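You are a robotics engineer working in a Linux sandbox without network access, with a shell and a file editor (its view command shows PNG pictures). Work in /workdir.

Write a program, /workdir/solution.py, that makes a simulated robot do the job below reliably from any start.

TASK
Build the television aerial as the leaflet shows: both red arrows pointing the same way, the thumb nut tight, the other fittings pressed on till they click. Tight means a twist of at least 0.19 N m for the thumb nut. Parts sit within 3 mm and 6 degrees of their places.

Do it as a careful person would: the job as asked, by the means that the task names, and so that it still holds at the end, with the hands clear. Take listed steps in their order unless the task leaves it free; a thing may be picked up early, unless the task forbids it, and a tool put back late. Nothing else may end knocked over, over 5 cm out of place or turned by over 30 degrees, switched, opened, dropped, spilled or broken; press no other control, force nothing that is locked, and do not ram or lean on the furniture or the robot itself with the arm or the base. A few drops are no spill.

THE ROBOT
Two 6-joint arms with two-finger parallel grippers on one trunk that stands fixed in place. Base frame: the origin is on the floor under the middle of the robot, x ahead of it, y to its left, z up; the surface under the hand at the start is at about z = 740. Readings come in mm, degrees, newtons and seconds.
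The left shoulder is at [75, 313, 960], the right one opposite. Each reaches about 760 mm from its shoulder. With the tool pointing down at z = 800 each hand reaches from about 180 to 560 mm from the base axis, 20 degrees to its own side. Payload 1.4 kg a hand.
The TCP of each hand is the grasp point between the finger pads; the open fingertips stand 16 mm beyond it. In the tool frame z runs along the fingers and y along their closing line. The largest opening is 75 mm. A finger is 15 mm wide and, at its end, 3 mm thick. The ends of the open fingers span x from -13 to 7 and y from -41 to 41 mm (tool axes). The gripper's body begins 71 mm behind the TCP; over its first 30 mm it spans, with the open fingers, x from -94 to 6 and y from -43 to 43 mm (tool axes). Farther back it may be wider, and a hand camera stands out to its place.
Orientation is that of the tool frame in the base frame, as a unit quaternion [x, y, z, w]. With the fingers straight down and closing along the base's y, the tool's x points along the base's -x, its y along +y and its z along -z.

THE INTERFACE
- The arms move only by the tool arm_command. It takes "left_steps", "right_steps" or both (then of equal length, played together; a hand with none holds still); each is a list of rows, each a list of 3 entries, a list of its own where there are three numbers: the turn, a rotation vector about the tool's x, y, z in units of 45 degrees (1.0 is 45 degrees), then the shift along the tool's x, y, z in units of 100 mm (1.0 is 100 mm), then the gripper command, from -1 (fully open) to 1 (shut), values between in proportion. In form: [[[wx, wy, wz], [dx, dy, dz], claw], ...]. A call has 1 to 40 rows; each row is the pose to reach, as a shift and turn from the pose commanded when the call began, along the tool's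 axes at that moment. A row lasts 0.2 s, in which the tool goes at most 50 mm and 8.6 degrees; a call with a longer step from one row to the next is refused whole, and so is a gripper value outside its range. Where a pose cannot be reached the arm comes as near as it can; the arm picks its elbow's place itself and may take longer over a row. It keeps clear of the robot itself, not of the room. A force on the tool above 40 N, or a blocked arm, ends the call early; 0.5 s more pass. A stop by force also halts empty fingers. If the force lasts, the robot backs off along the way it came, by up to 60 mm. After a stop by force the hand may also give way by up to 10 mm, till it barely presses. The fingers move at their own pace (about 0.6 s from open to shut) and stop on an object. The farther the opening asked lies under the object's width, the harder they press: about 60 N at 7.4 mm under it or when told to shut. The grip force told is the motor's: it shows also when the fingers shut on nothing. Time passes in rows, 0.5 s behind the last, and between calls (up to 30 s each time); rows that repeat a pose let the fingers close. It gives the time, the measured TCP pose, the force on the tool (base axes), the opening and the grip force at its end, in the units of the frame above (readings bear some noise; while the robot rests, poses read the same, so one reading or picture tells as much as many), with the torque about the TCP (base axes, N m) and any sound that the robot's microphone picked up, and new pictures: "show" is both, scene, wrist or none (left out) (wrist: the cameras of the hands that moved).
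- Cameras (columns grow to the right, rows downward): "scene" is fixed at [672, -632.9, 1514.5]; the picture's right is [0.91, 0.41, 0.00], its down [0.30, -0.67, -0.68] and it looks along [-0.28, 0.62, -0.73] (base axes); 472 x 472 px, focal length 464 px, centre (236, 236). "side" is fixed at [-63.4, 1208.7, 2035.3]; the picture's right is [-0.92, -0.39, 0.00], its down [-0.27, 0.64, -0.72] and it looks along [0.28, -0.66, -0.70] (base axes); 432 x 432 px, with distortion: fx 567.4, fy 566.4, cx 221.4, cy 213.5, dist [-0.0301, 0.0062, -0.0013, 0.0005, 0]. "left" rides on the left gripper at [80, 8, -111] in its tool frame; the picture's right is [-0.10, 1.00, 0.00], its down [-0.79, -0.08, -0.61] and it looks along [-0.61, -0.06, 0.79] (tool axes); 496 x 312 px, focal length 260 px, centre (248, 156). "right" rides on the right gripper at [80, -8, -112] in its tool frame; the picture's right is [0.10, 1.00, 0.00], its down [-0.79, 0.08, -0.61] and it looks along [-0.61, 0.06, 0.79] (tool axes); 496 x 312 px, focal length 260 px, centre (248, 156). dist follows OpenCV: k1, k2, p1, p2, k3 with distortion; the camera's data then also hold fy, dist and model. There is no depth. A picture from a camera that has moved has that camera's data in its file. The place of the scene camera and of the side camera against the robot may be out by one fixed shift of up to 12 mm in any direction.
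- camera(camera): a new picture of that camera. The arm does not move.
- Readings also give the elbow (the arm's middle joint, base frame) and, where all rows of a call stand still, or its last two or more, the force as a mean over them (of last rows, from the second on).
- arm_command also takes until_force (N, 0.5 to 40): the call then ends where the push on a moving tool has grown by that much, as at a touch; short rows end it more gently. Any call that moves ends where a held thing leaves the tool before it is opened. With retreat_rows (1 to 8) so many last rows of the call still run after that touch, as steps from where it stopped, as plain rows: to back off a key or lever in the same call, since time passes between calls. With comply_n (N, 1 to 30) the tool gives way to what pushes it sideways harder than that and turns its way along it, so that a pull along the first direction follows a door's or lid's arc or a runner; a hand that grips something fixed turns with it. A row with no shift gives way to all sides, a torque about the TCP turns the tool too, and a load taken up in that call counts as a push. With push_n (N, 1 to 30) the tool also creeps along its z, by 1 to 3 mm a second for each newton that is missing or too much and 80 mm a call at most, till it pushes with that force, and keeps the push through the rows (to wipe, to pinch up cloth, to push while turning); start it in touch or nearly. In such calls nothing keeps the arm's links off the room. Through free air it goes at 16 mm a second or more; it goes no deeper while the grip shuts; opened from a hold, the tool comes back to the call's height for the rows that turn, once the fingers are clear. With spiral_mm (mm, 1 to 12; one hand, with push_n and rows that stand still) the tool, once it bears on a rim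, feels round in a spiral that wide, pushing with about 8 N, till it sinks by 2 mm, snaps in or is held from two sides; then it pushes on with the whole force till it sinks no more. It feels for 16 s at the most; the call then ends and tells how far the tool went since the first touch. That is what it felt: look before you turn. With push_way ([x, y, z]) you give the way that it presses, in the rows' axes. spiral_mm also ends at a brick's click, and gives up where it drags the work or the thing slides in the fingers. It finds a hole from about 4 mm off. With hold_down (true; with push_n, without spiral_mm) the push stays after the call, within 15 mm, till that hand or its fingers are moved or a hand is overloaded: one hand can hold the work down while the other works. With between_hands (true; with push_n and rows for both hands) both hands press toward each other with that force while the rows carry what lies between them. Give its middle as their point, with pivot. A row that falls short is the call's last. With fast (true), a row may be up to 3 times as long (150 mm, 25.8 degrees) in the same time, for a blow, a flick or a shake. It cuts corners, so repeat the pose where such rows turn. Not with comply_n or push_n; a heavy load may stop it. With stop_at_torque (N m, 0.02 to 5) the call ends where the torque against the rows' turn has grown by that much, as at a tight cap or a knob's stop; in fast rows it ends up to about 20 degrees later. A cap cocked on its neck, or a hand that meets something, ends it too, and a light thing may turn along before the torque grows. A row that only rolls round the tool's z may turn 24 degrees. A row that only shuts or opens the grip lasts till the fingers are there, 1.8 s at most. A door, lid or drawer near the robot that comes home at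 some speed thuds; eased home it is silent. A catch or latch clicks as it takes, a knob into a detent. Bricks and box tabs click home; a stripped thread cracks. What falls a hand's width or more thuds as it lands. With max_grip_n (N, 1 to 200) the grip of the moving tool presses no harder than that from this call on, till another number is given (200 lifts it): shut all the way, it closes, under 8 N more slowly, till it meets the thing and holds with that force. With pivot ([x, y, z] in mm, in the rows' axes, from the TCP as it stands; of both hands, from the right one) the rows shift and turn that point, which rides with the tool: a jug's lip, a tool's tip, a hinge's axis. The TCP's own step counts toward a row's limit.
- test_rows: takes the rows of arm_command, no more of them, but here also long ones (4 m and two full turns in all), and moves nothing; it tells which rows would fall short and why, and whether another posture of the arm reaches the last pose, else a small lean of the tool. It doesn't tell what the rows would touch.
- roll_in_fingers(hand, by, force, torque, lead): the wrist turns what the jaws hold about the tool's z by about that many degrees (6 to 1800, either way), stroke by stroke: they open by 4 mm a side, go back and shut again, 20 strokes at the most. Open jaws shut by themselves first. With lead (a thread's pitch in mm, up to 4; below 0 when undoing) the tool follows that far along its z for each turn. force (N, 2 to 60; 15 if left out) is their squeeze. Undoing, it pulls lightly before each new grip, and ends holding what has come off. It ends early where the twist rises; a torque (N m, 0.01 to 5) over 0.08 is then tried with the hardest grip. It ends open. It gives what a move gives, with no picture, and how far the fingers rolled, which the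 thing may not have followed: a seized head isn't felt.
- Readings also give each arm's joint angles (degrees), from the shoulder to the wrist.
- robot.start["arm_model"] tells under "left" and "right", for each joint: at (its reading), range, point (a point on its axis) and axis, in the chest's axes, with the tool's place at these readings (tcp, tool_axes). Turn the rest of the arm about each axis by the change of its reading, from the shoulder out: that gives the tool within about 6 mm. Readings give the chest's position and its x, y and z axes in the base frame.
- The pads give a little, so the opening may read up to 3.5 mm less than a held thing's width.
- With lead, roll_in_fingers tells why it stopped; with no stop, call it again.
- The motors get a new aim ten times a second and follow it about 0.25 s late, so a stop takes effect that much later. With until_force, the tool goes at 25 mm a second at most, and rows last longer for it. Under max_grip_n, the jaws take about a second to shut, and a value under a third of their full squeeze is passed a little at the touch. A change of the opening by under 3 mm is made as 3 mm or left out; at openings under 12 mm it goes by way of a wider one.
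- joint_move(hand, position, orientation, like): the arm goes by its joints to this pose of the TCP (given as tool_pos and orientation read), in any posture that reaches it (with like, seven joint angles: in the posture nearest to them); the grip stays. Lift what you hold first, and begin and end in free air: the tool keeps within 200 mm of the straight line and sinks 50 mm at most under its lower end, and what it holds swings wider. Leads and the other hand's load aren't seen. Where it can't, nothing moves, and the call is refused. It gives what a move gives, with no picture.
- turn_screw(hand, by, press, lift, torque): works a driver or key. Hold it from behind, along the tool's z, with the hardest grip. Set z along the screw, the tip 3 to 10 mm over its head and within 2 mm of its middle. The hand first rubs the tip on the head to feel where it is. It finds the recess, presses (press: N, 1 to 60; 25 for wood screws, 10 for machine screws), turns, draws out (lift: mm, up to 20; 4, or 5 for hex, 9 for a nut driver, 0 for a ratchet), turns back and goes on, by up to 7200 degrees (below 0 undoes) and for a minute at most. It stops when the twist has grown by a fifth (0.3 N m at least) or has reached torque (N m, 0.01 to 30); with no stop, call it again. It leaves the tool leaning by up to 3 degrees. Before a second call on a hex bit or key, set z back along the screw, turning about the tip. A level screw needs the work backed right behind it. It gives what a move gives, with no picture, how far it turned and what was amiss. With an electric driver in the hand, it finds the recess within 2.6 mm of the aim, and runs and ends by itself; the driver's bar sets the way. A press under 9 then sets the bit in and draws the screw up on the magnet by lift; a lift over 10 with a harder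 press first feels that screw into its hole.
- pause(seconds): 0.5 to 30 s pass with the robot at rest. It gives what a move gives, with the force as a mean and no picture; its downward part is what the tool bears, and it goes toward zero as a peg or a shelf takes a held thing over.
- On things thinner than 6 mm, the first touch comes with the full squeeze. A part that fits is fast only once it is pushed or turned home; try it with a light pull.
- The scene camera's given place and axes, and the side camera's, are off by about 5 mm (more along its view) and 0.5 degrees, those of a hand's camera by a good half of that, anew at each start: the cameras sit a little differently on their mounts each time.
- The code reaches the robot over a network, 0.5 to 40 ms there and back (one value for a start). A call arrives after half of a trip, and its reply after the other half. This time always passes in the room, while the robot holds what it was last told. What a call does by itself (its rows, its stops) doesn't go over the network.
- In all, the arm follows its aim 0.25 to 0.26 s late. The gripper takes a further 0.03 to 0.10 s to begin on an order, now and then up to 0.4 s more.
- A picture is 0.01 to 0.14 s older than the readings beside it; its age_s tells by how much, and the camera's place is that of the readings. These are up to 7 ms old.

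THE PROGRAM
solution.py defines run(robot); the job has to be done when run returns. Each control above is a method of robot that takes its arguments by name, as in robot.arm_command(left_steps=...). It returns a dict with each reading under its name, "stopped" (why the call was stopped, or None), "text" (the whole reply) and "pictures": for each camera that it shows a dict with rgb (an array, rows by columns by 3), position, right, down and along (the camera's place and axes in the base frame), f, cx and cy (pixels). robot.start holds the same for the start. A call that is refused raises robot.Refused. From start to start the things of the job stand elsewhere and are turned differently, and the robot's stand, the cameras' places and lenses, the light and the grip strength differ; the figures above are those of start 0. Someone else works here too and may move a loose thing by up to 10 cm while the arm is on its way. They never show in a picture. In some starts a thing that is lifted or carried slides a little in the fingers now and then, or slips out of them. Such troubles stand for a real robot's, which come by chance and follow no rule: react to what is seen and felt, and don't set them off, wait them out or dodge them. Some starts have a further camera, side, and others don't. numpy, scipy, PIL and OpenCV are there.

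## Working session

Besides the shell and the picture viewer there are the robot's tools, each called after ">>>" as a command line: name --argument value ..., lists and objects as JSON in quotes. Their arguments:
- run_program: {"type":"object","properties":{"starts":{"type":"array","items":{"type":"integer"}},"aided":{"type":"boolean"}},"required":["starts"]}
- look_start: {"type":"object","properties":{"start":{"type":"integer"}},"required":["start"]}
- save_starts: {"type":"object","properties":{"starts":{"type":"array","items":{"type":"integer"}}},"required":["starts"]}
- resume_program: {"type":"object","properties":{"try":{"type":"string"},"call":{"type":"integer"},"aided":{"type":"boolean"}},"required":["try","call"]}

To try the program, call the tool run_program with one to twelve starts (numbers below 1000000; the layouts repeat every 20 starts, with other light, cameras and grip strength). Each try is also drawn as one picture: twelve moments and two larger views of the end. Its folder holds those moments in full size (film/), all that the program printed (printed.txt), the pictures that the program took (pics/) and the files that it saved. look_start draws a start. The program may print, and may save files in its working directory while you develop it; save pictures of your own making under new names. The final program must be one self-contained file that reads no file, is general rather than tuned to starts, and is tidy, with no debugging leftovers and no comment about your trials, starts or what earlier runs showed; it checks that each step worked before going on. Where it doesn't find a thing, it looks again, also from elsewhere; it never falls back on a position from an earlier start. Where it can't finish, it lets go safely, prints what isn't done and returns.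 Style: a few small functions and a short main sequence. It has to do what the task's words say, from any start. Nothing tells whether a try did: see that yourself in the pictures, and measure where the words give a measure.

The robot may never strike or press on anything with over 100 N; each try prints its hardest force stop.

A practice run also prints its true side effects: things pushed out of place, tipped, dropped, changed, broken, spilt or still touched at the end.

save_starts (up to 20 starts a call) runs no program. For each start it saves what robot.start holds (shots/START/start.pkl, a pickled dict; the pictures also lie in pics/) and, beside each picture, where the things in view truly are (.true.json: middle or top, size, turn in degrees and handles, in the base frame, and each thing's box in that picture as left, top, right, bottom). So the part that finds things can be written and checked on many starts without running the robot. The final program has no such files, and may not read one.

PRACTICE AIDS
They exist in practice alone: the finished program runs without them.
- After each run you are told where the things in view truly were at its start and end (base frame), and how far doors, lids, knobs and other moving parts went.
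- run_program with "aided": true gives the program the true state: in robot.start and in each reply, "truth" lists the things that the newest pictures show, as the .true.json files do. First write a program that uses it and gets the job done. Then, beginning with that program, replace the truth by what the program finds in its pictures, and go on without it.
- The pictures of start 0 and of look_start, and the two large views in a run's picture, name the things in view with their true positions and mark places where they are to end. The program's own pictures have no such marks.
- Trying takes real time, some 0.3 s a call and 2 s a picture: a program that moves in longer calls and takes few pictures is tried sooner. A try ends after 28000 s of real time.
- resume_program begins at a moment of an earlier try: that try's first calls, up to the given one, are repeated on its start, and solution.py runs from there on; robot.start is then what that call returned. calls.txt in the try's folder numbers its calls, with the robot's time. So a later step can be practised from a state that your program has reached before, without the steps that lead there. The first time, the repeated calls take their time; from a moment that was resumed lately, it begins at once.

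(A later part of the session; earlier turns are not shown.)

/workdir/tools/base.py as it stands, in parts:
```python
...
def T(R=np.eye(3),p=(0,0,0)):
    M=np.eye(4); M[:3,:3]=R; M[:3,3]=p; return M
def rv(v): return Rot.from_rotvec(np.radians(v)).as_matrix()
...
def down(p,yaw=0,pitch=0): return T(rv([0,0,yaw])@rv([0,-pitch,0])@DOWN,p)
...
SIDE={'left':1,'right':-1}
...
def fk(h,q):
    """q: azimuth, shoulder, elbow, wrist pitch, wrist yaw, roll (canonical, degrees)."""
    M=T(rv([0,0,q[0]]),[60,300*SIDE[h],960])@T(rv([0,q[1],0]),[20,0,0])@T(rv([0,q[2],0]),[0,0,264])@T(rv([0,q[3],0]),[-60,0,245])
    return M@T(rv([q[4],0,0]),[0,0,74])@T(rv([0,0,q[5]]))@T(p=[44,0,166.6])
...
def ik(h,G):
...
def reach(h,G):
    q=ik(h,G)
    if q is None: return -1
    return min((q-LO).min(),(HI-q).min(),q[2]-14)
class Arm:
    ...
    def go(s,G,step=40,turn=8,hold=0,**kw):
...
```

View /workdir/v/a.png

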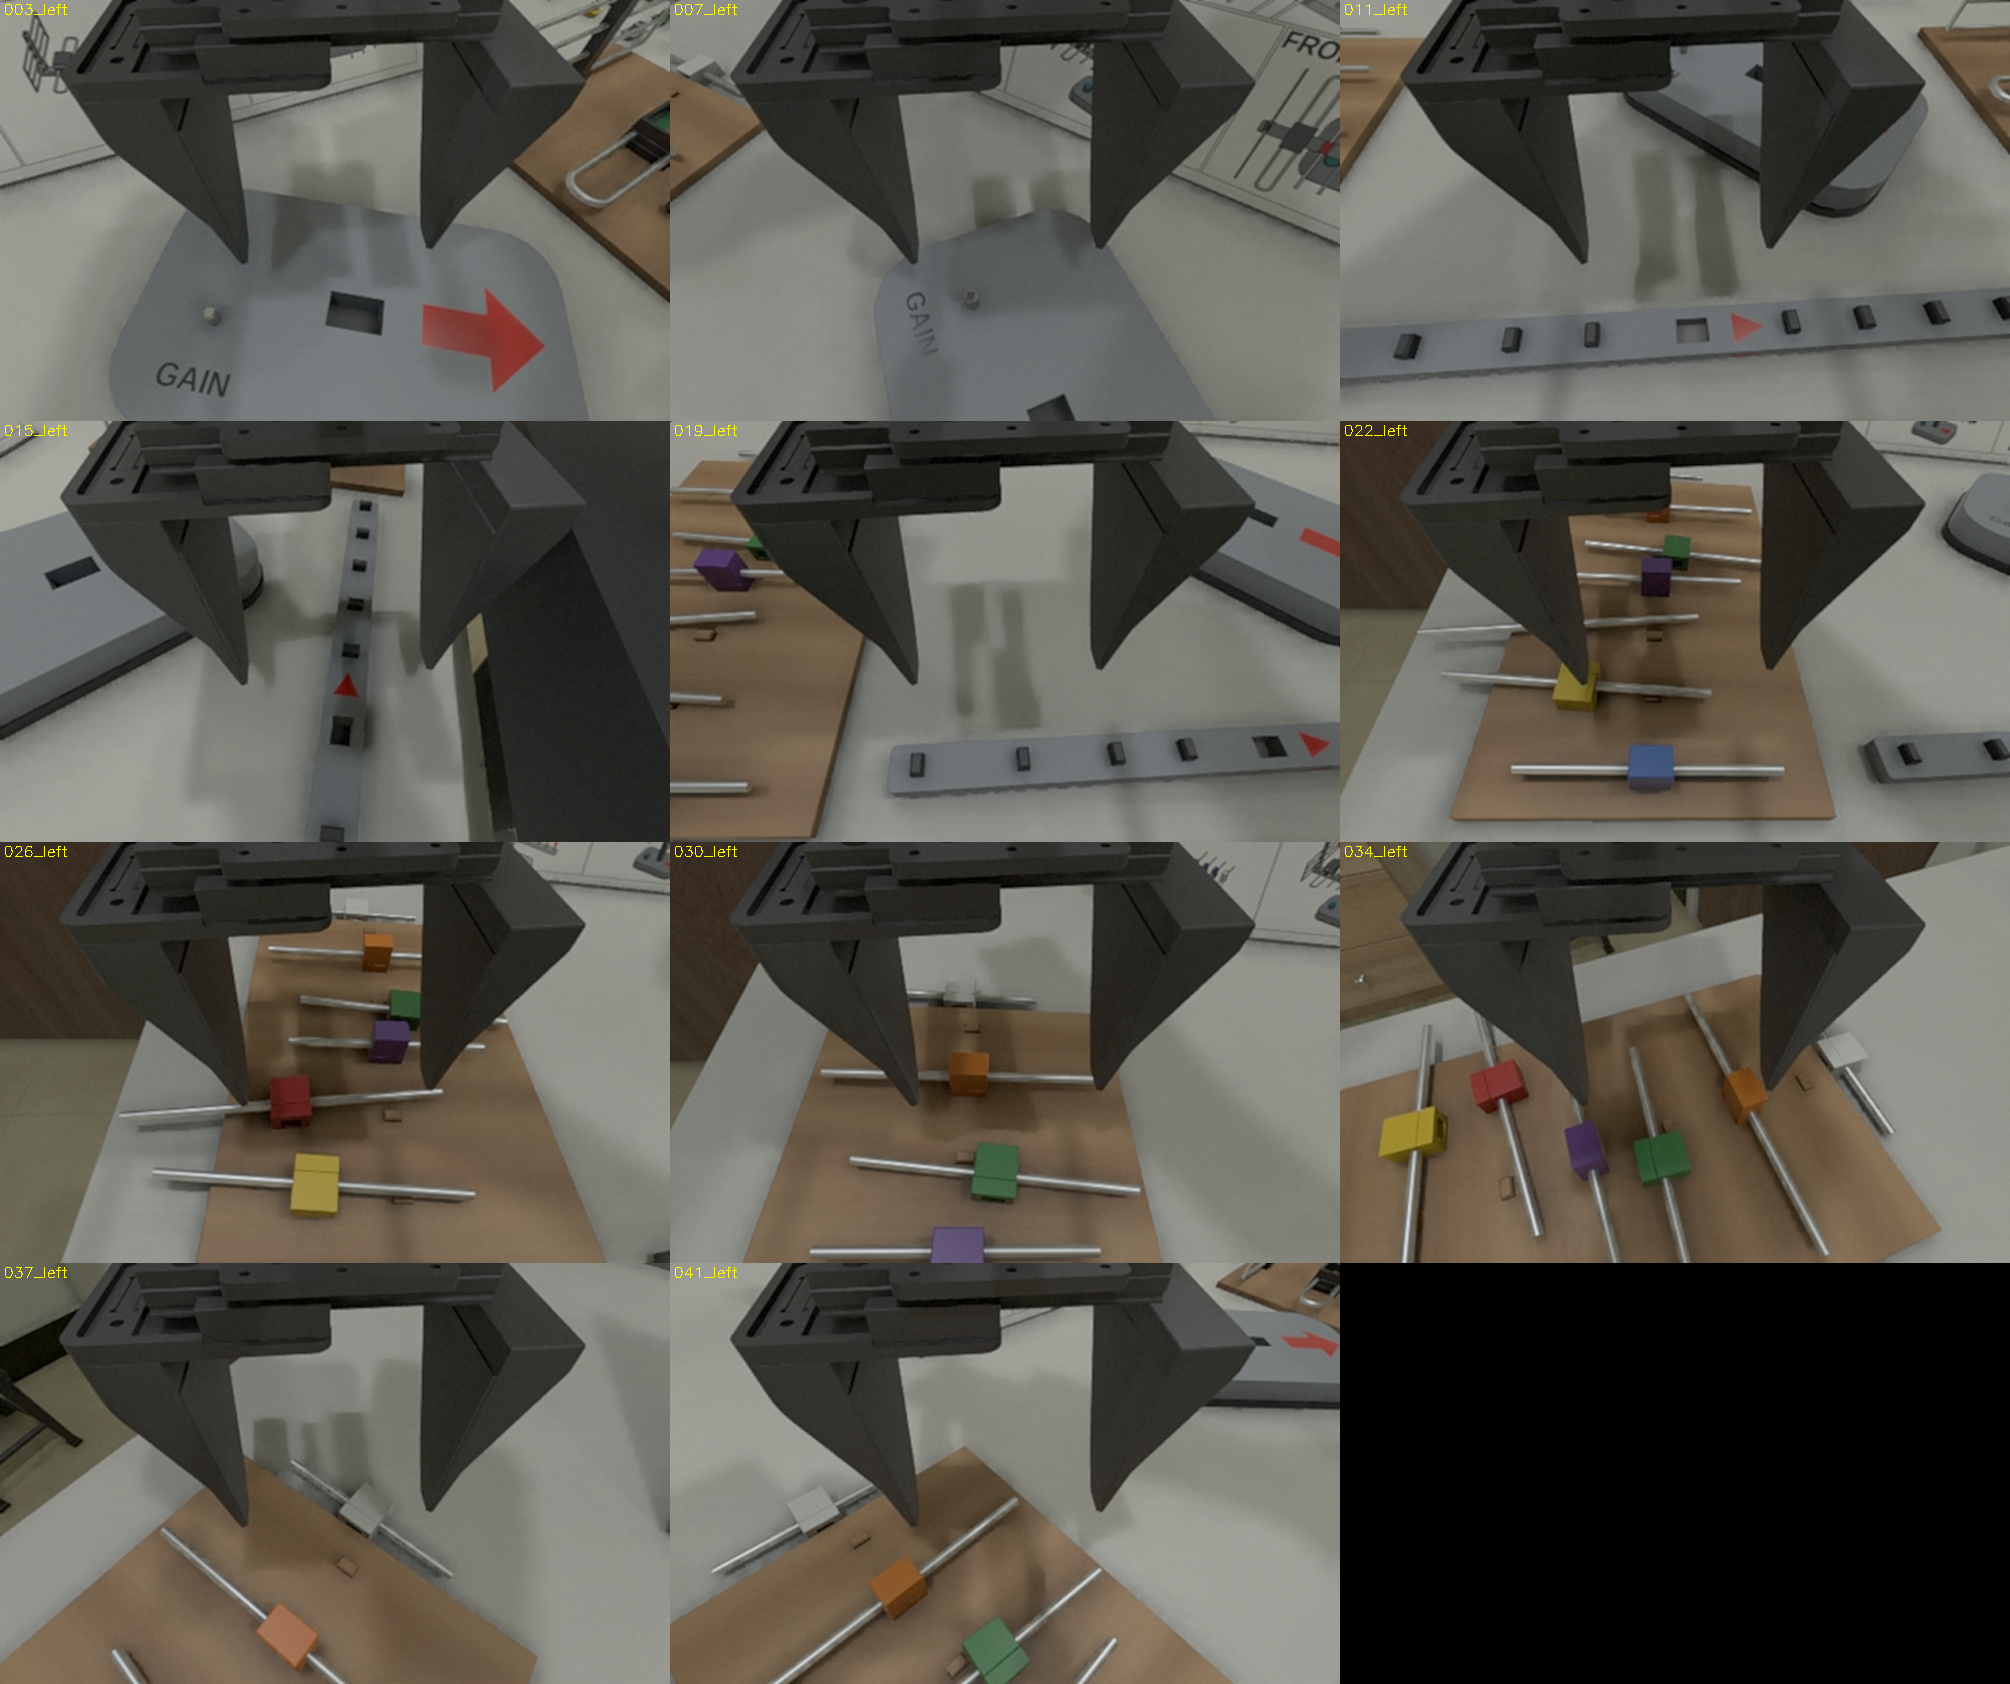

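View /workdir/v/b.png

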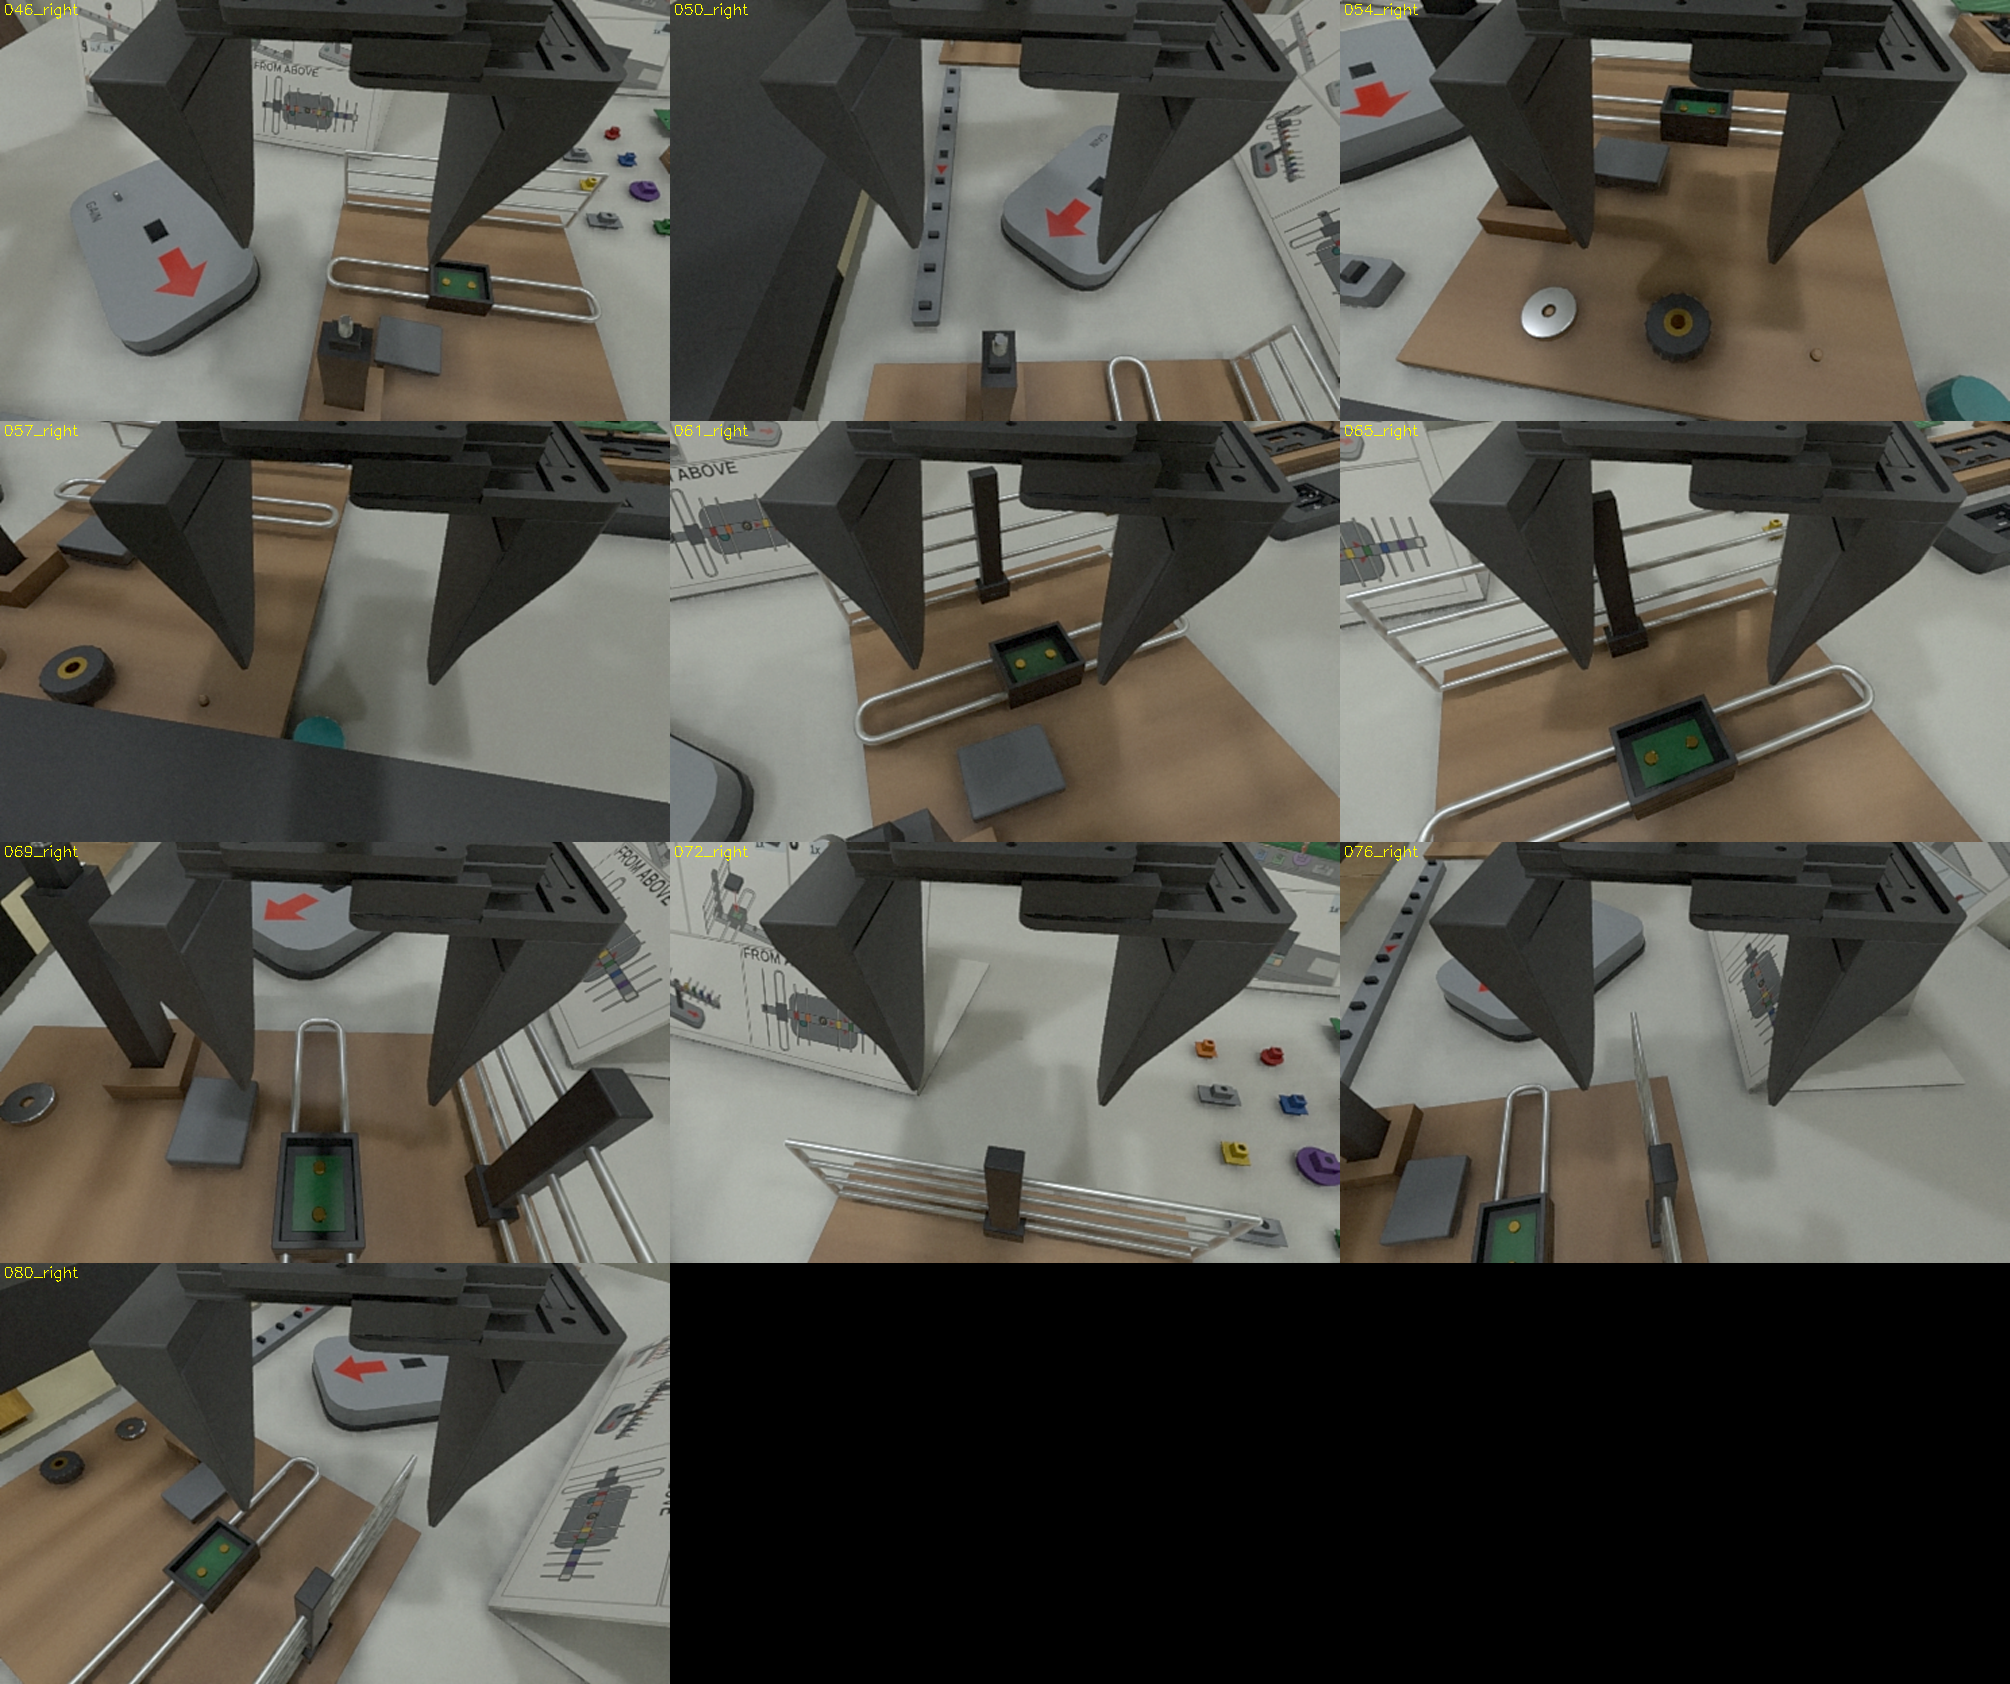

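```bash
cd /workdir; cat > tools/crop.py <<'E'
#!/usr/bin/env python3
"""crop.py cols size gamma file:cx,cy,half ... (coordinates in the 180-degree-turned picture when file is a wrist picture)"""
import sys,cv2,numpy as np,os
cols=int(sys.argv[1]); S=int(sys.argv[2]); g=float(sys.argv[3]); ims=[]
for a in sys.argv[4:]:
    f,c=a.split(':'); x,y,h=[int(float(t)) for t in c.split(',')]
    im=cv2.imread(f)
    if 'left' in f or 'right' in f: im=im[::-1,::-1]
    im=cv2.copyMakeBorder(np.ascontiguousarray(im),200,200,200,200,cv2.BORDER_CONSTANT)[200+y-h:200+y+h,200+x-h:200+x+h]
    im=cv2.resize(im,(S,S),interpolation=cv2.INTER_CUBIC); im=(255*(im/255.)**(1/g)).astype(np.uint8)
    cv2.putText(im,os.path.basename(f)[:-4],(3,14),0,0.5,(0,255,255),1); ims.append(im)
while len(ims)%cols: ims.append(ims[0]*0)
cv2.imwrite('/workdir/v/a.png',np.vstack([np.hstack(ims[i:i+cols]) for i in range(0,len(ims),cols)]))
E
chmod +x tools/crop.py; P=runs/005_start4/pics; tools/crop.py 4 400 1.7 $P/003_left.png:157,233,20 $P/003_left.png:263,232,30 $P/011_left.png:265,244,40 $P/019_left.png:185,254,25 $P/015_left.png:256,200,45 $P/034_left.png:85,195,60 $P/046_right.png:256,255,40 $P/050_right.png:244,262,25 $P/054_right.png:250,240,35 $P/054_right.png:155,232,30 $P/069_right.png:235,258,52 $P/061_right.png:236,85,55
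```

```text
(no output)
```

View /workdir/v/a.png

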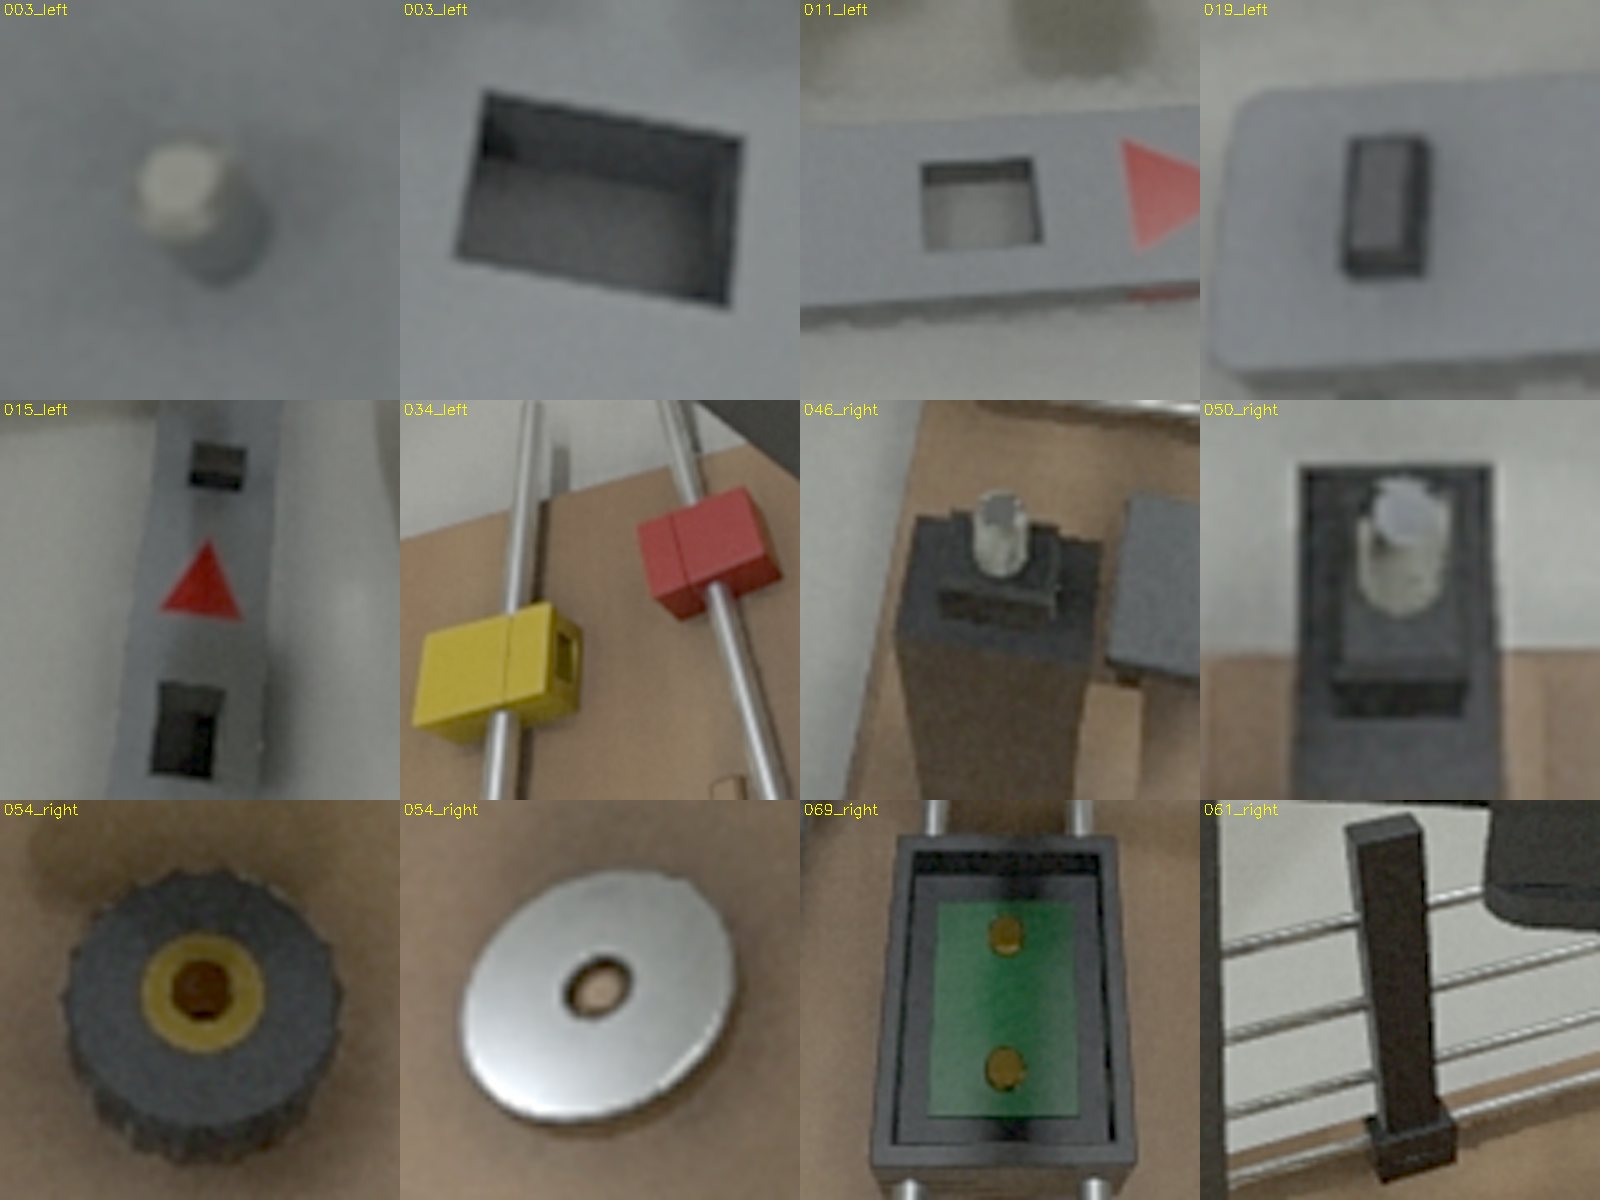

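```bash
cd /workdir; cat >> tools/base.py <<'E'
    def jgo(s,G,hold=0,**kw):
        q0,q1=ik(s.h,s.cmd),ik(s.h,G)
        for n in range(1,200):
            Ms=[fk(s.h,q0+(q1-q0)*k/n) for k in range(n+1)]
            if all(np.linalg.norm(a[:3,3]-b[:3,3])<45 and Rot.from_matrix(a[:3,:3].T@b[:3,:3]).magnitude()<np.radians(8) for a,b in zip(Ms,Ms[1:])): break
        Ms=Ms[1:]+[Ms[-1]]*hold
        while Ms:
            part,Ms=Ms[:40],Ms[40:]
            rows=[]
            for M in part:
                D=np.linalg.inv(s.cmd)@M
                rows.append([list(np.degrees(Rot.from_matrix(D[:3,:3]).as_rotvec())/45),list(D[:3,3]/100),s.claw])
            s.r=s.robot.arm_command(**{s.h+'_steps':rows},**(kw if not Ms else {})); s.cmd=part[-1]
        return s.r
def things(r):
    return {t['name']+(str(int(t['size'][1])) if 'rod' in t['name'] else ''):t for t in r['truth']}
E
cat tools/base.py > solution.py; cat >> solution.py <<'E'
def run(robot):
    np.set_printoptions(precision=1,suppress=True,linewidth=200)
    log=[]; th=things(robot.start); rng=np.random.default_rng(1)
    A={h:Arm(robot,h) for h in SIDE}
    def rec(a,tag):
        r=a.r; r['hand']=a.h; r['tag']=tag; r['cmd']=a.cmd.copy(); log.append(r)
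        if r['stopped']: print(tag,r['stopped'])
    home={h:down([300,380*SIDE[h],960],0,10) for h in SIDE}
    for h in SIDE: A[h].jgo(home[h])
    f=np.array(th['aerial foot']['centre']); b=np.array(th['aerial boom']['centre'])
    for h in SIDE:
        a=A[h]
        a.jgo(down([f[0]+20,f[1]+130*SIDE[h],940],0,20))
        for c in (-1,-.5,0,.5,1,-1):
            a.claw=c; a.go(a.cmd,hold=4,show='wrist'); rec(a,'finger')
        n=0
        while n<22:
            tgt=f+[rng.uniform(-60,20),rng.uniform(-40,40),0]
            G=down([0,0,0],rng.uniform(-110,110)-SIDE[h]*35,rng.uniform(-10,45))@T(rv([rng.uniform(-20,20),0,0]))
            d=G[:3,:3]@[-.3,0,.95]
            G[:3,3]=tgt-d*rng.uniform(200,330)-G[:3,:3]@[80,0,-111]
            cam=(G@[80,0,-111,1])[:3]
            if reach(h,G)<6 or G[2,3]<(910 if G[1,3]<-20 else 840) or cam[2]<950 or G[0,3]>f[0]+150 or G[0,3]<200: continue
            if min(fk(h,ik(h,a.cmd)*(1-t)+t*ik(h,G))[2,3] for t in np.linspace(0,1,9))<835: continue
            a.jgo(G,hold=1,show='wrist'); rec(a,'cal'); n+=1
        a.jgo(home[h])
    pickle.dump(log,open('log.pkl','wb'))
    a=A['left']; G=down([380,150,890],0,15); a.jgo(G,hold=2)
    for ax in range(3):
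        for d in [1]*5+[-1]*10+[1]*5:
            G=G.copy(); G[ax,3]+=d; r=a.go(G)
            print(ax,G[:3,3]-[380,150,890],np.array(r['left_tool_pos'])-[380,150,890],r['left_ft_force'],np.array(r['left_joint angles']))
E
```

```text
(no output)
```

>>> run_program --starts '[4,2,12]' --aided true

```text
start 4: the program ran to its end; ended at 196 s after 123 calls; force stops 0; side effects: none; picture: runs/006_start4/film.png
truly, at the start (base frame, mm): aerial foot middle [387.0, 46.0, 759.0], turned -133.0 degrees; aerial boom middle [222.0, 107.0, 749.0], turned -89.0 degrees; thick washer middle [220.0, -178.0, 750.0], turned 90.0 degrees; aerial mast middle [280.0, -148.0, 815.0], turned -90.0 degrees; gain knob middle [208.0, -356.0, 748.0], turned -52.0 degrees; thumb nut middle [220.0, -238.0, 755.0], turned 90.0 degrees; reflector grid middle [455.0, -228.0, 797.0], turned 0.0 degrees; loop dipole middle [375.0, -228.0, 760.0], turned 0.0 degrees; dipole lid middle [322.0, -190.0, 754.0], turned 177.0 degrees; director rod middle [306.0, 474.0, 755.0], turned 6.0 degrees; director rod middle [426.0, 413.0, 760.0], turned -2.0 degrees; director rod middle [263.0, 461.0, 755.0], turned 173.0 degrees; director rod middle [374.0, 401.0, 755.0], turned -6.0 degrees; director rod middle [216.0, 422.0, 760.0], turned -2.0 degrees; director rod middle [342.0, 417.0, 760.0], turned -2.0 degrees; director rod middle [500.0, 420.0, 747.0], turned 14.0 degrees
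truly, at the end (base frame, mm): aerial foot middle [387.0, 46.0, 759.0], turned -133.0 degrees; aerial boom middle [222.0, 107.0, 749.0], turned -89.0 degrees; thick washer middle [220.0, -178.0, 750.0], turned 90.0 degrees; aerial mast middle [280.0, -148.0, 815.0], turned -90.0 degrees; gain knob middle [208.0, -356.0, 748.0], turned -52.0 degrees; thumb nut middle [220.0, -238.0, 755.0], turned 90.0 degrees; reflector grid middle [455.0, -228.0, 797.0], turned 0.0 degrees; loop dipole middle [375.0, -228.0, 760.0], turned 0.0 degrees; dipole lid middle [322.0, -190.0, 754.0], turned 177.0 degrees; director rod middle [306.0, 474.0, 755.0], turned 6.0 degrees; director rod middle [426.0, 413.0, 760.0], turned -2.0 degrees; director rod middle [263.0, 461.0, 755.0], turned 173.0 degrees; director rod middle [374.0, 401.0, 755.0], turned -6.0 degrees; director rod middle [216.0, 422.0, 760.0], turned -2.0 degrees; director rod middle [342.0, 417.0, 760.0], turned -2.0 degrees; director rod middle [500.0, 420.0, 747.0], turned 14.0 degrees
 -3.5  0.5] [-1.1, 0.3, -0.3] [ 25.6  16.8   0.  105.1  44.4  96.3  24.9]
1 [ 0. -5.  0.] [-0.6 -3.9  0.5] [-1.2, 0.3, 0.4] [ 25.7  16.8   0.  105.1  44.4  96.3  25. ]
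1 [ 0. -4.  0.] [-0.4 -3.4  0.5] [-0.2, 0.6, 0.4] [ 25.6  16.7   0.  105.1  44.4  96.3  25. ]
1 [ 0. -3.  0.] [-0.4 -3.2  0.1] [0.0, 0.0, -0.1] [ 25.6  16.8   0.  105.1  44.4  96.3  25. ]
1 [ 0. -2.  0.] [ 0.  -2.8  0.2] [0.4, 0.0, 0.3] [ 25.5  16.8   0.  105.1  44.3  96.3  24.9]
1 [ 0. -1.  0.] [ 0.4 -1.8  0. ] [0.4, 0.0, 0.4] [ 25.4  16.8   0.  105.1  44.3  96.3  24.8]
1 [0. 0. 0.] [-0.1 -1.  -0.6] [-2.2, 0.5, -1.2] [ 25.2  16.8   0.  105.3  44.3  96.3  24.7]
2 [0. 0. 1.] [-0.4 -0.6  0.2] [-0.8, -0.8, -0.5] [ 25.2  16.8   0.  105.1  44.6  96.3  24.6]
2 [0. 0. 2.] [-0.8 -0.6  0.4] [-0.9, -0.9, -0.6] [ 25.2  16.8   0.  105.1  44.7  96.3  24.6]
2 [0. 0. 3.] [-1.1 -0.2  0.8] [-0.2, -1.1, 0.1] [ 25.2  16.8   0.  105.   44.9  96.3  24.6]
2 [0. 0. 4.] [-1.2 -0.2  1.1] [0.4, -0.8, -0.9] [ 25.2  16.7   0.  105.   44.9  96.3  24.6]
2 [0. 0. 5.] [-1.4  0.   2.1] [-0.4, -0.3, -1.1] [ 25.2  16.6   0.  104.9  45.2  96.3  24.6]
2 [0. 0. 4.] [-1.2 -0.2  2. ] [-0.8, 0.1, -0.1] [ 25.2  16.6   0.  104.9  45.2  96.3  24.6]
2 [0. 0. 3.] [-0.6 -0.4  2. ] [-1.5, -0.4, 0.0] [ 25.2  16.7   0.  104.9  45.   96.3  24.6]
2 [0. 0. 2.] [-0.1 -0.6  2.1] [0.8, -0.1, 0.7] [ 25.2  16.6   0.  105.   44.8  96.3  24.6]
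2 [0. 0. 1.] [-1.3 -0.1  0.3] [0.8, -0.9, -0.6] [ 25.2  16.6   0.  105.3  44.6  96.3  24.6]
2 [0. 0. 0.] [-1.  -0.2  0.2] [0.5, -0.4, -0.7] [ 25.2  16.6   0.  105.3  44.5  96.3  24.6]
2 [ 0.  0. -1.] [-1.  -0.7 -0.8] [-0.6, -0.1, 0.6] [ 25.3  16.6   0.  105.6  44.2  96.3  24.7]
2 [ 0.  0. -2.] [-0.5 -0.5 -0.9] [0.2, -0.7, -0.7] [ 25.2  16.6   0.  105.6  44.1  96.3  24.6]
2 [ 0.  0. -3.] [-0.2 -0.5 -1.4] [-1.1, 0.1, -0.1] [ 25.2  16.7   0.  105.7  43.8  96.3  24.6]
2 [ 0.  0. -4.] [ 0.6 -0.7 -2.7] [0.1, 0.1, 1.0] [ 25.2  16.9   0.  105.8  43.5  96.3  24.6]
2 [ 0.  0. -5.] [ 0.2 -0.8 -3.2] [0.7, -1.4, 1.1] [ 25.2  16.8   0.  105.9  43.4  96.3  24.6]
2 [ 0.  0. -4.] [ 0.3 -0.2 -3.3] [-1.3, -0.7, -0.4] [ 25.1  16.9   0.  105.9  43.4  96.3  24.5]
2 [ 0.  0. -3.] [ 0.  -0.2 -3. ] [0.5, -0.2, -0.2] [ 25.1  16.8   0.  105.9  43.5  96.3  24.5]
2 [ 0.  0. -2.] [-0.6 -0.3 -2.9] [-0.7, 1.0, 0.0] [ 25.2  16.8   0.  105.8  43.7  96.3  24.6]
2 [ 0.  0. -1.] [-0.2  0.1 -1.8] [-0.4, 0.3, -0.1] [ 25.1  16.8   0.  105.6  44.   96.3  24.5]
2 [0. 0. 0.] [-0.4  0.2 -1.5] [-0.1, 0.3, -0.2] [ 25.1  16.8   0.  105.5  44.2  96.3  24.5]

start 2: the program ran to its end; ended at 188 s after 123 calls; force stops 0; side effects: none; picture: runs/006_start2/film.png
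truly, at the start (base frame, mm): aerial foot middle [509.0, 52.0, 759.0], turned -76.0 degrees; aerial boom middle [321.0, 117.0, 749.0], turned -91.0 degrees; thick washer middle [336.0, -275.0, 750.0], turned 162.0 degrees; aerial mast middle [385.0, -140.0, 815.0], turned -91.0 degrees; gain knob middle [423.0, -345.0, 748.0], turned -151.0 degrees; thumb nut middle [369.0, -201.0, 755.0], turned -33.0 degrees; reflector grid middle [559.0, -222.0, 797.0], turned -1.0 degrees; loop dipole middle [479.0, -221.0, 760.0], turned -1.0 degrees; dipole lid middle [393.0, -260.0, 754.0], turned -1.0 degrees; director rod middle [401.0, 425.0, 760.0], turned 2.0 degrees; director rod middle [527.0, 428.0, 760.0], turned 2.0 degrees; director rod middle [359.0, 423.0, 760.0], turned 2.0 degrees; director rod middle [480.0, 442.0, 755.0], turned 24.0 degrees; director rod middle [317.0, 422.0, 760.0], turned 2.0 degrees; director rod middle [443.0, 426.0, 760.0], turned 2.0 degrees; director rod middle [574.0, 381.0, 755.0], turned 166.0 degrees
truly, at the end (base frame, mm): aerial foot middle [509.0, 52.0, 759.0], turned -76.0 degrees; aerial boom middle [321.0, 117.0, 749.0], turned -91.0 degrees; thick washer middle [336.0, -275.0, 750.0], turned 162.0 degrees; aerial mast middle [385.0, -140.0, 815.0], turned -91.0 degrees; gain knob middle [423.0, -345.0, 748.0], turned -151.0 degrees; thumb nut middle [369.0, -201.0, 755.0], turned -33.0 degrees; reflector grid middle [559.0, -222.0, 797.0], turned -1.0 degrees; loop dipole middle [479.0, -221.0, 760.0], turned -1.0 degrees; dipole lid middle [393.0, -260.0, 754.0], turned -1.0 degrees; director rod middle [401.0, 425.0, 760.0], turned 2.0 degrees; director rod middle [527.0, 428.0, 760.0], turned 2.0 degrees;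 director rod middle [359.0, 423.0, 760.0], turned 2.0 degrees; director rod middle [480.0, 442.0, 755.0], turned 24.0 degrees; director rod middle [317.0, 422.0, 760.0], turned 2.0 degrees; director rod middle [443.0, 426.0, 760.0], turned 2.0 degrees; director rod middle [574.0, 381.0, 755.0], turned 166.0 degrees
0.8 -3.3  0.6] [-1.7, 0.3, -0.2] [ 25.7  16.7   0.  105.2  44.4  96.4  24.9]
1 [ 0. -5.  0.] [-0.9 -4.3  1. ] [-3.6, 2.2, -0.2] [ 25.8  16.8   0.  105.   44.6  96.4  25. ]
1 [ 0. -4.  0.] [-0.6 -4.   0.3] [-1.1, 0.7, 1.2] [ 25.8  16.9   0.  104.9  44.5  96.4  25. ]
1 [ 0. -3.  0.] [-0.6 -4.   0.4] [-1.1, -0.1, 0.3] [ 25.8  16.9   0.  104.9  44.5  96.4  25. ]
1 [ 0. -2.  0.] [-0.4 -3.4  0.3] [0.9, 0.1, -0.6] [ 25.7  16.9   0.  104.9  44.5  96.4  25. ]
1 [ 0. -1.  0.] [-0.4 -3.4  0.3] [0.6, -0.1, 1.0] [ 25.7  16.9   0.  104.9  44.5  96.4  25. ]
1 [0. 0. 0.] [-0.7 -1.5 -0.7] [0.9, -1.2, 0.3] [ 25.4  16.9   0.  105.2  44.5  96.4  24.7]
2 [0. 0. 1.] [-0.9 -1.5 -0.8] [-1.5, -0.5, 0.3] [ 25.5  16.9   0.  105.2  44.5  96.4  24.8]
2 [0. 0. 2.] [-0.5 -0.8 -0.1] [-1.3, -0.1, -1.9] [ 25.3  16.9   0.  105.   44.7  96.3  24.6]
2 [0. 0. 3.] [-1.  -0.3  0.9] [0.7, 0.0, -0.7] [ 25.3  16.7   0.  105.   44.9  96.4  24.6]
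2 [0. 0. 4.] [-1.4 -0.5  1.5] [0.9, -0.9, -1.4] [ 25.3  16.7   0.  105.   45.1  96.4  24.6]
2 [0. 0. 5.] [-1.7 -0.3  2.1] [0.1, 0.0, -1.2] [ 25.3  16.6   0.  104.9  45.3  96.4  24.6]
2 [0. 0. 4.] [-1.6 -0.1  2.1] [0.8, -0.7, -0.7] [ 25.3  16.6   0.  104.9  45.3  96.4  24.6]
2 [0. 0. 3.] [-1.1  0.   1.8] [0.8, -0.5, -0.7] [ 25.2  16.6   0.  104.9  45.2  96.3  24.5]
2 [0. 0. 2.] [-0.8 -0.6  1.9] [-0.4, -0.1, 1.0] [ 25.3  16.6   0.  104.9  45.   96.4  24.6]
2 [0. 0. 1.] [-0.1 -0.6  1.8] [-0.2, -0.5, 0.0] [ 25.3  16.6   0.  104.9  44.8  96.4  24.6]
2 [0. 0. 0.] [-0.4 -0.4  0.3] [2.1, -1.5, 0.3] [ 25.3  16.6   0.  105.3  44.4  96.4  24.5]
2 [ 0.  0. -1.] [ 0.1 -0.7  0.1] [0.0, -0.4, 0.4] [ 25.3  16.7   0.  105.3  44.2  96.4  24.5]
2 [ 0.  0. -2.] [-0.5 -0.2 -0.2] [1.6, -0.5, 1.3] [ 25.2  16.6   0.  105.5  44.2  96.4  24.5]
2 [ 0.  0. -3.] [-1.1  0.5 -2.4] [-3.1, 1.0, 0.5] [ 25.2  16.7   0.  105.9  43.8  96.4  24.5]
2 [ 0.  0. -4.] [-0.4  0.1 -2.7] [-0.5, -0.3, 0.7] [ 25.2  16.7   0.  105.9  43.6  96.4  24.5]
2 [ 0.  0. -5.] [-0.9 -0.1 -3.7] [-0.8, -0.2, 0.6] [ 25.2  16.7   0.  106.2  43.3  96.4  24.5]
2 [ 0.  0. -4.] [-0.9 -0.1 -3.6] [-0.6, 0.7, 0.5] [ 25.2  16.7   0.  106.2  43.3  96.4  24.5]
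2 [ 0.  0. -3.] [-1.2  0.  -3.6] [-0.2, 0.3, 0.0] [ 25.2  16.7   0.  106.2  43.4  96.4  24.5]
2 [ 0.  0. -2.] [-1.7 -0.1 -3.3] [-0.8, 0.8, -1.0] [ 25.3  16.7   0.  106.1  43.6  96.4  24.5]
2 [ 0.  0. -1.] [-1.7 -0.1 -3.3] [-0.5, 0.6, 0.5] [ 25.3  16.7   0.  106.1  43.6  96.4  24.5]
2 [0. 0. 0.] [-1.6  0.4 -2.3] [-0.2, -0.5, -0.5] [ 25.2  16.7   0.  105.9  43.9  96.4  24.5]

start 12: the program ran to its end; ended at 201 s after 123 calls; force stops 0; side effects: none; picture: runs/006_start12/film.png
truly, at the start (base frame, mm): aerial foot middle [452.0, 12.0, 759.0], turned 57.0 degrees; aerial boom middle [263.0, 53.0, 749.0], turned -90.0 degrees; thick washer middle [286.0, -279.0, 750.0], turned 88.0 degrees; aerial mast middle [314.0, -192.0, 815.0], turned -91.0 degrees; gain knob middle [325.0, -374.0, 756.0], turned 153.0 degrees; thumb nut middle [343.0, -248.0, 755.0], turned -1.0 degrees; reflector grid middle [487.0, -276.0, 797.0], turned -1.0 degrees; loop dipole middle [407.0, -274.0, 760.0], turned -1.0 degrees; dipole lid middle [350.0, -311.0, 754.0], turned 85.0 degrees; director rod middle [319.0, 384.0, 760.0], turned -3.0 degrees; director rod middle [445.0, 377.0, 760.0], turned -3.0 degrees; director rod middle [277.0, 386.0, 760.0], turned -3.0 degrees; director rod middle [403.0, 379.0, 760.0], turned -3.0 degrees; director rod middle [235.0, 388.0, 760.0], turned -3.0 degrees; director rod middle [361.0, 382.0, 760.0], turned -3.0 degrees; director rod middle [506.0, 390.0, 755.0], turned 3.0 degrees
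truly, at the end (base frame, mm): aerial foot middle [452.0, 12.0, 759.0], turned 57.0 degrees; aerial boom middle [263.0, 53.0, 749.0], turned -90.0 degrees; thick washer middle [286.0, -279.0, 750.0], turned 88.0 degrees; aerial mast middle [314.0, -192.0, 815.0], turned -91.0 degrees; gain knob middle [325.0, -374.0, 756.0], turned 153.0 degrees; thumb nut middle [343.0, -248.0, 755.0], turned -1.0 degrees; reflector grid middle [487.0, -276.0, 797.0], turned -1.0 degrees; loop dipole middle [407.0, -274.0, 760.0], turned -1.0 degrees; dipole lid middle [350.0, -311.0, 754.0], turned 85.0 degrees; director rod middle [319.0, 384.0, 760.0], turned -3.0 degrees; director rod middle [445.0, 377.0, 760.0], turned -3.0 degrees; director rod middle [277.0, 386.0, 760.0], turned -3.0 degrees; director rod middle [403.0, 379.0, 760.0], turned -3.0 degrees; director rod middle [235.0, 388.0, 760.0], turned -3.0 degrees; director rod middle [361.0, 382.0, 760.0], turned -3.0 degrees; director rod middle [506.0, 390.0, 755.0], turned 3.0 degrees
.2 -3.6 -0.2] [-0.8, 0.2, 0.2] [ 25.6  16.9   0.  105.   44.6  96.1  24.6]
1 [ 0. -5.  0.] [-1.3 -4.6  0.4] [-0.3, 1.1, -0.4] [ 25.8  16.9   0.  104.9  44.6  96.1  24.8]
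1 [ 0. -4.  0.] [-1.3 -3.9  0.2] [-0.2, 0.6, -0.6] [ 25.7  16.9   0.  104.9  44.6  96.1  24.7]
1 [ 0. -3.  0.] [-1.  -3.5  0.1] [-0.2, -0.3, -1.0] [ 25.6  16.9   0.  104.9  44.6  96.1  24.7]
1 [ 0. -2.  0.] [-0.8 -3.5  0.4] [0.3, 0.5, -0.5] [ 25.6  16.9   0.  105.   44.6  96.1  24.7]
1 [ 0. -1.  0.] [-0.5 -2.6  0.2] [0.4, 0.7, -0.5] [ 25.5  16.9   0.  104.9  44.6  96.1  24.5]
1 [0. 0. 0.] [-0.1 -1.7  0.3] [0.1, -0.8, 0.0] [ 25.3  16.9   0.  104.9  44.6  96.1  24.4]
2 [0. 0. 1.] [-0.5 -1.5  0.4] [-0.2, 0.5, -0.6] [ 25.3  16.9   0.  104.9  44.7  96.1  24.4]
2 [0. 0. 2.] [-1.  -1.4  0.8] [1.4, -1.1, -1.1] [ 25.3  16.8   0.  104.9  44.9  96.1  24.4]
2 [0. 0. 3.] [-1.3 -1.   0.8] [-0.1, -1.0, 1.0] [ 25.3  16.9   0.  104.8  45.1  96.1  24.4]
2 [0. 0. 4.] [-1.1 -0.8  1.7] [-3.0, 1.8, -1.0] [ 25.2  16.8   0.  104.7  45.3  96.1  24.3]
2 [0. 0. 5.] [-1.1 -0.7  2.5] [0.5, -0.8, -0.4] [ 25.3  16.8   0.  104.6  45.5  96.1  24.4]
2 [0. 0. 4.] [-1.1 -0.9  2.4] [-0.6, 0.1, 0.2] [ 25.3  16.8   0.  104.6  45.5  96.1  24.4]
2 [0. 0. 3.] [-0.7 -0.7  2.2] [3.4, -1.8, 0.8] [ 25.2  16.7   0.  104.7  45.2  96.1  24.3]
2 [0. 0. 2.] [-0.7 -0.9  1.7] [-0.3, -0.4, 0.0] [ 25.2  16.8   0.  104.7  45.2  96.1  24.3]
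2 [0. 0. 1.] [-0.5 -1.2  1.4] [0.3, -0.7, -0.3] [ 25.3  16.8   0.  104.8  45.   96.1  24.4]
2 [0. 0. 0.] [-1.1 -0.8  0.1] [-0.2, -0.6, 0.0] [ 25.2  16.8   0.  105.2  44.7  96.1  24.3]
2 [ 0.  0. -1.] [-0.8 -1.   0.1] [-0.7, -0.6, 0.7] [ 25.3  16.8   0.  105.1  44.6  96.1  24.4]
2 [ 0.  0. -2.] [-0.7 -1.1 -0.7] [0.6, 0.5, -0.1] [ 25.2  16.8   0.  105.4  44.3  96.1  24.3]
2 [ 0.  0. -3.] [-0.6 -1.  -1.6] [-0.1, -0.3, 0.4] [ 25.2  16.8   0.  105.5  44.1  96.1  24.4]
2 [ 0.  0. -4.] [-0.8 -0.6 -3.2] [-0.7, -0.8, 0.3] [ 25.2  16.9   0.  105.8  43.7  96.1  24.3]
2 [ 0.  0. -5.] [-0.8 -0.6 -3.2] [0.9, 0.7, 0.2] [ 25.2  16.9   0.  105.8  43.7  96.1  24.3]
2 [ 0.  0. -4.] [-0.8 -0.6 -3.2] [0.0, 0.3, 0.5] [ 25.2  16.9   0.  105.8  43.7  96.1  24.3]
2 [ 0.  0. -3.] [-1.2 -0.4 -3.2] [-0.6, 0.2, -0.5] [ 25.2  16.9   0.  105.8  43.9  96.1  24.4]
2 [ 0.  0. -2.] [-1.6 -0.3 -2.9] [-0.7, 0.8, 0.0] [ 25.2  16.9   0.  105.8  44.   96.1  24.3]
2 [ 0.  0. -1.] [-1.  -0.9 -1.9] [-0.9, -0.2, -0.5] [ 25.3  16.9   0.  105.4  44.2  96.1  24.4]
2 [0. 0. 0.] [-1.  -0.7 -1.8] [-0.2, 0.3, -0.6] [ 25.2  16.9   0.  105.4  44.2  96.1  24.3]
```

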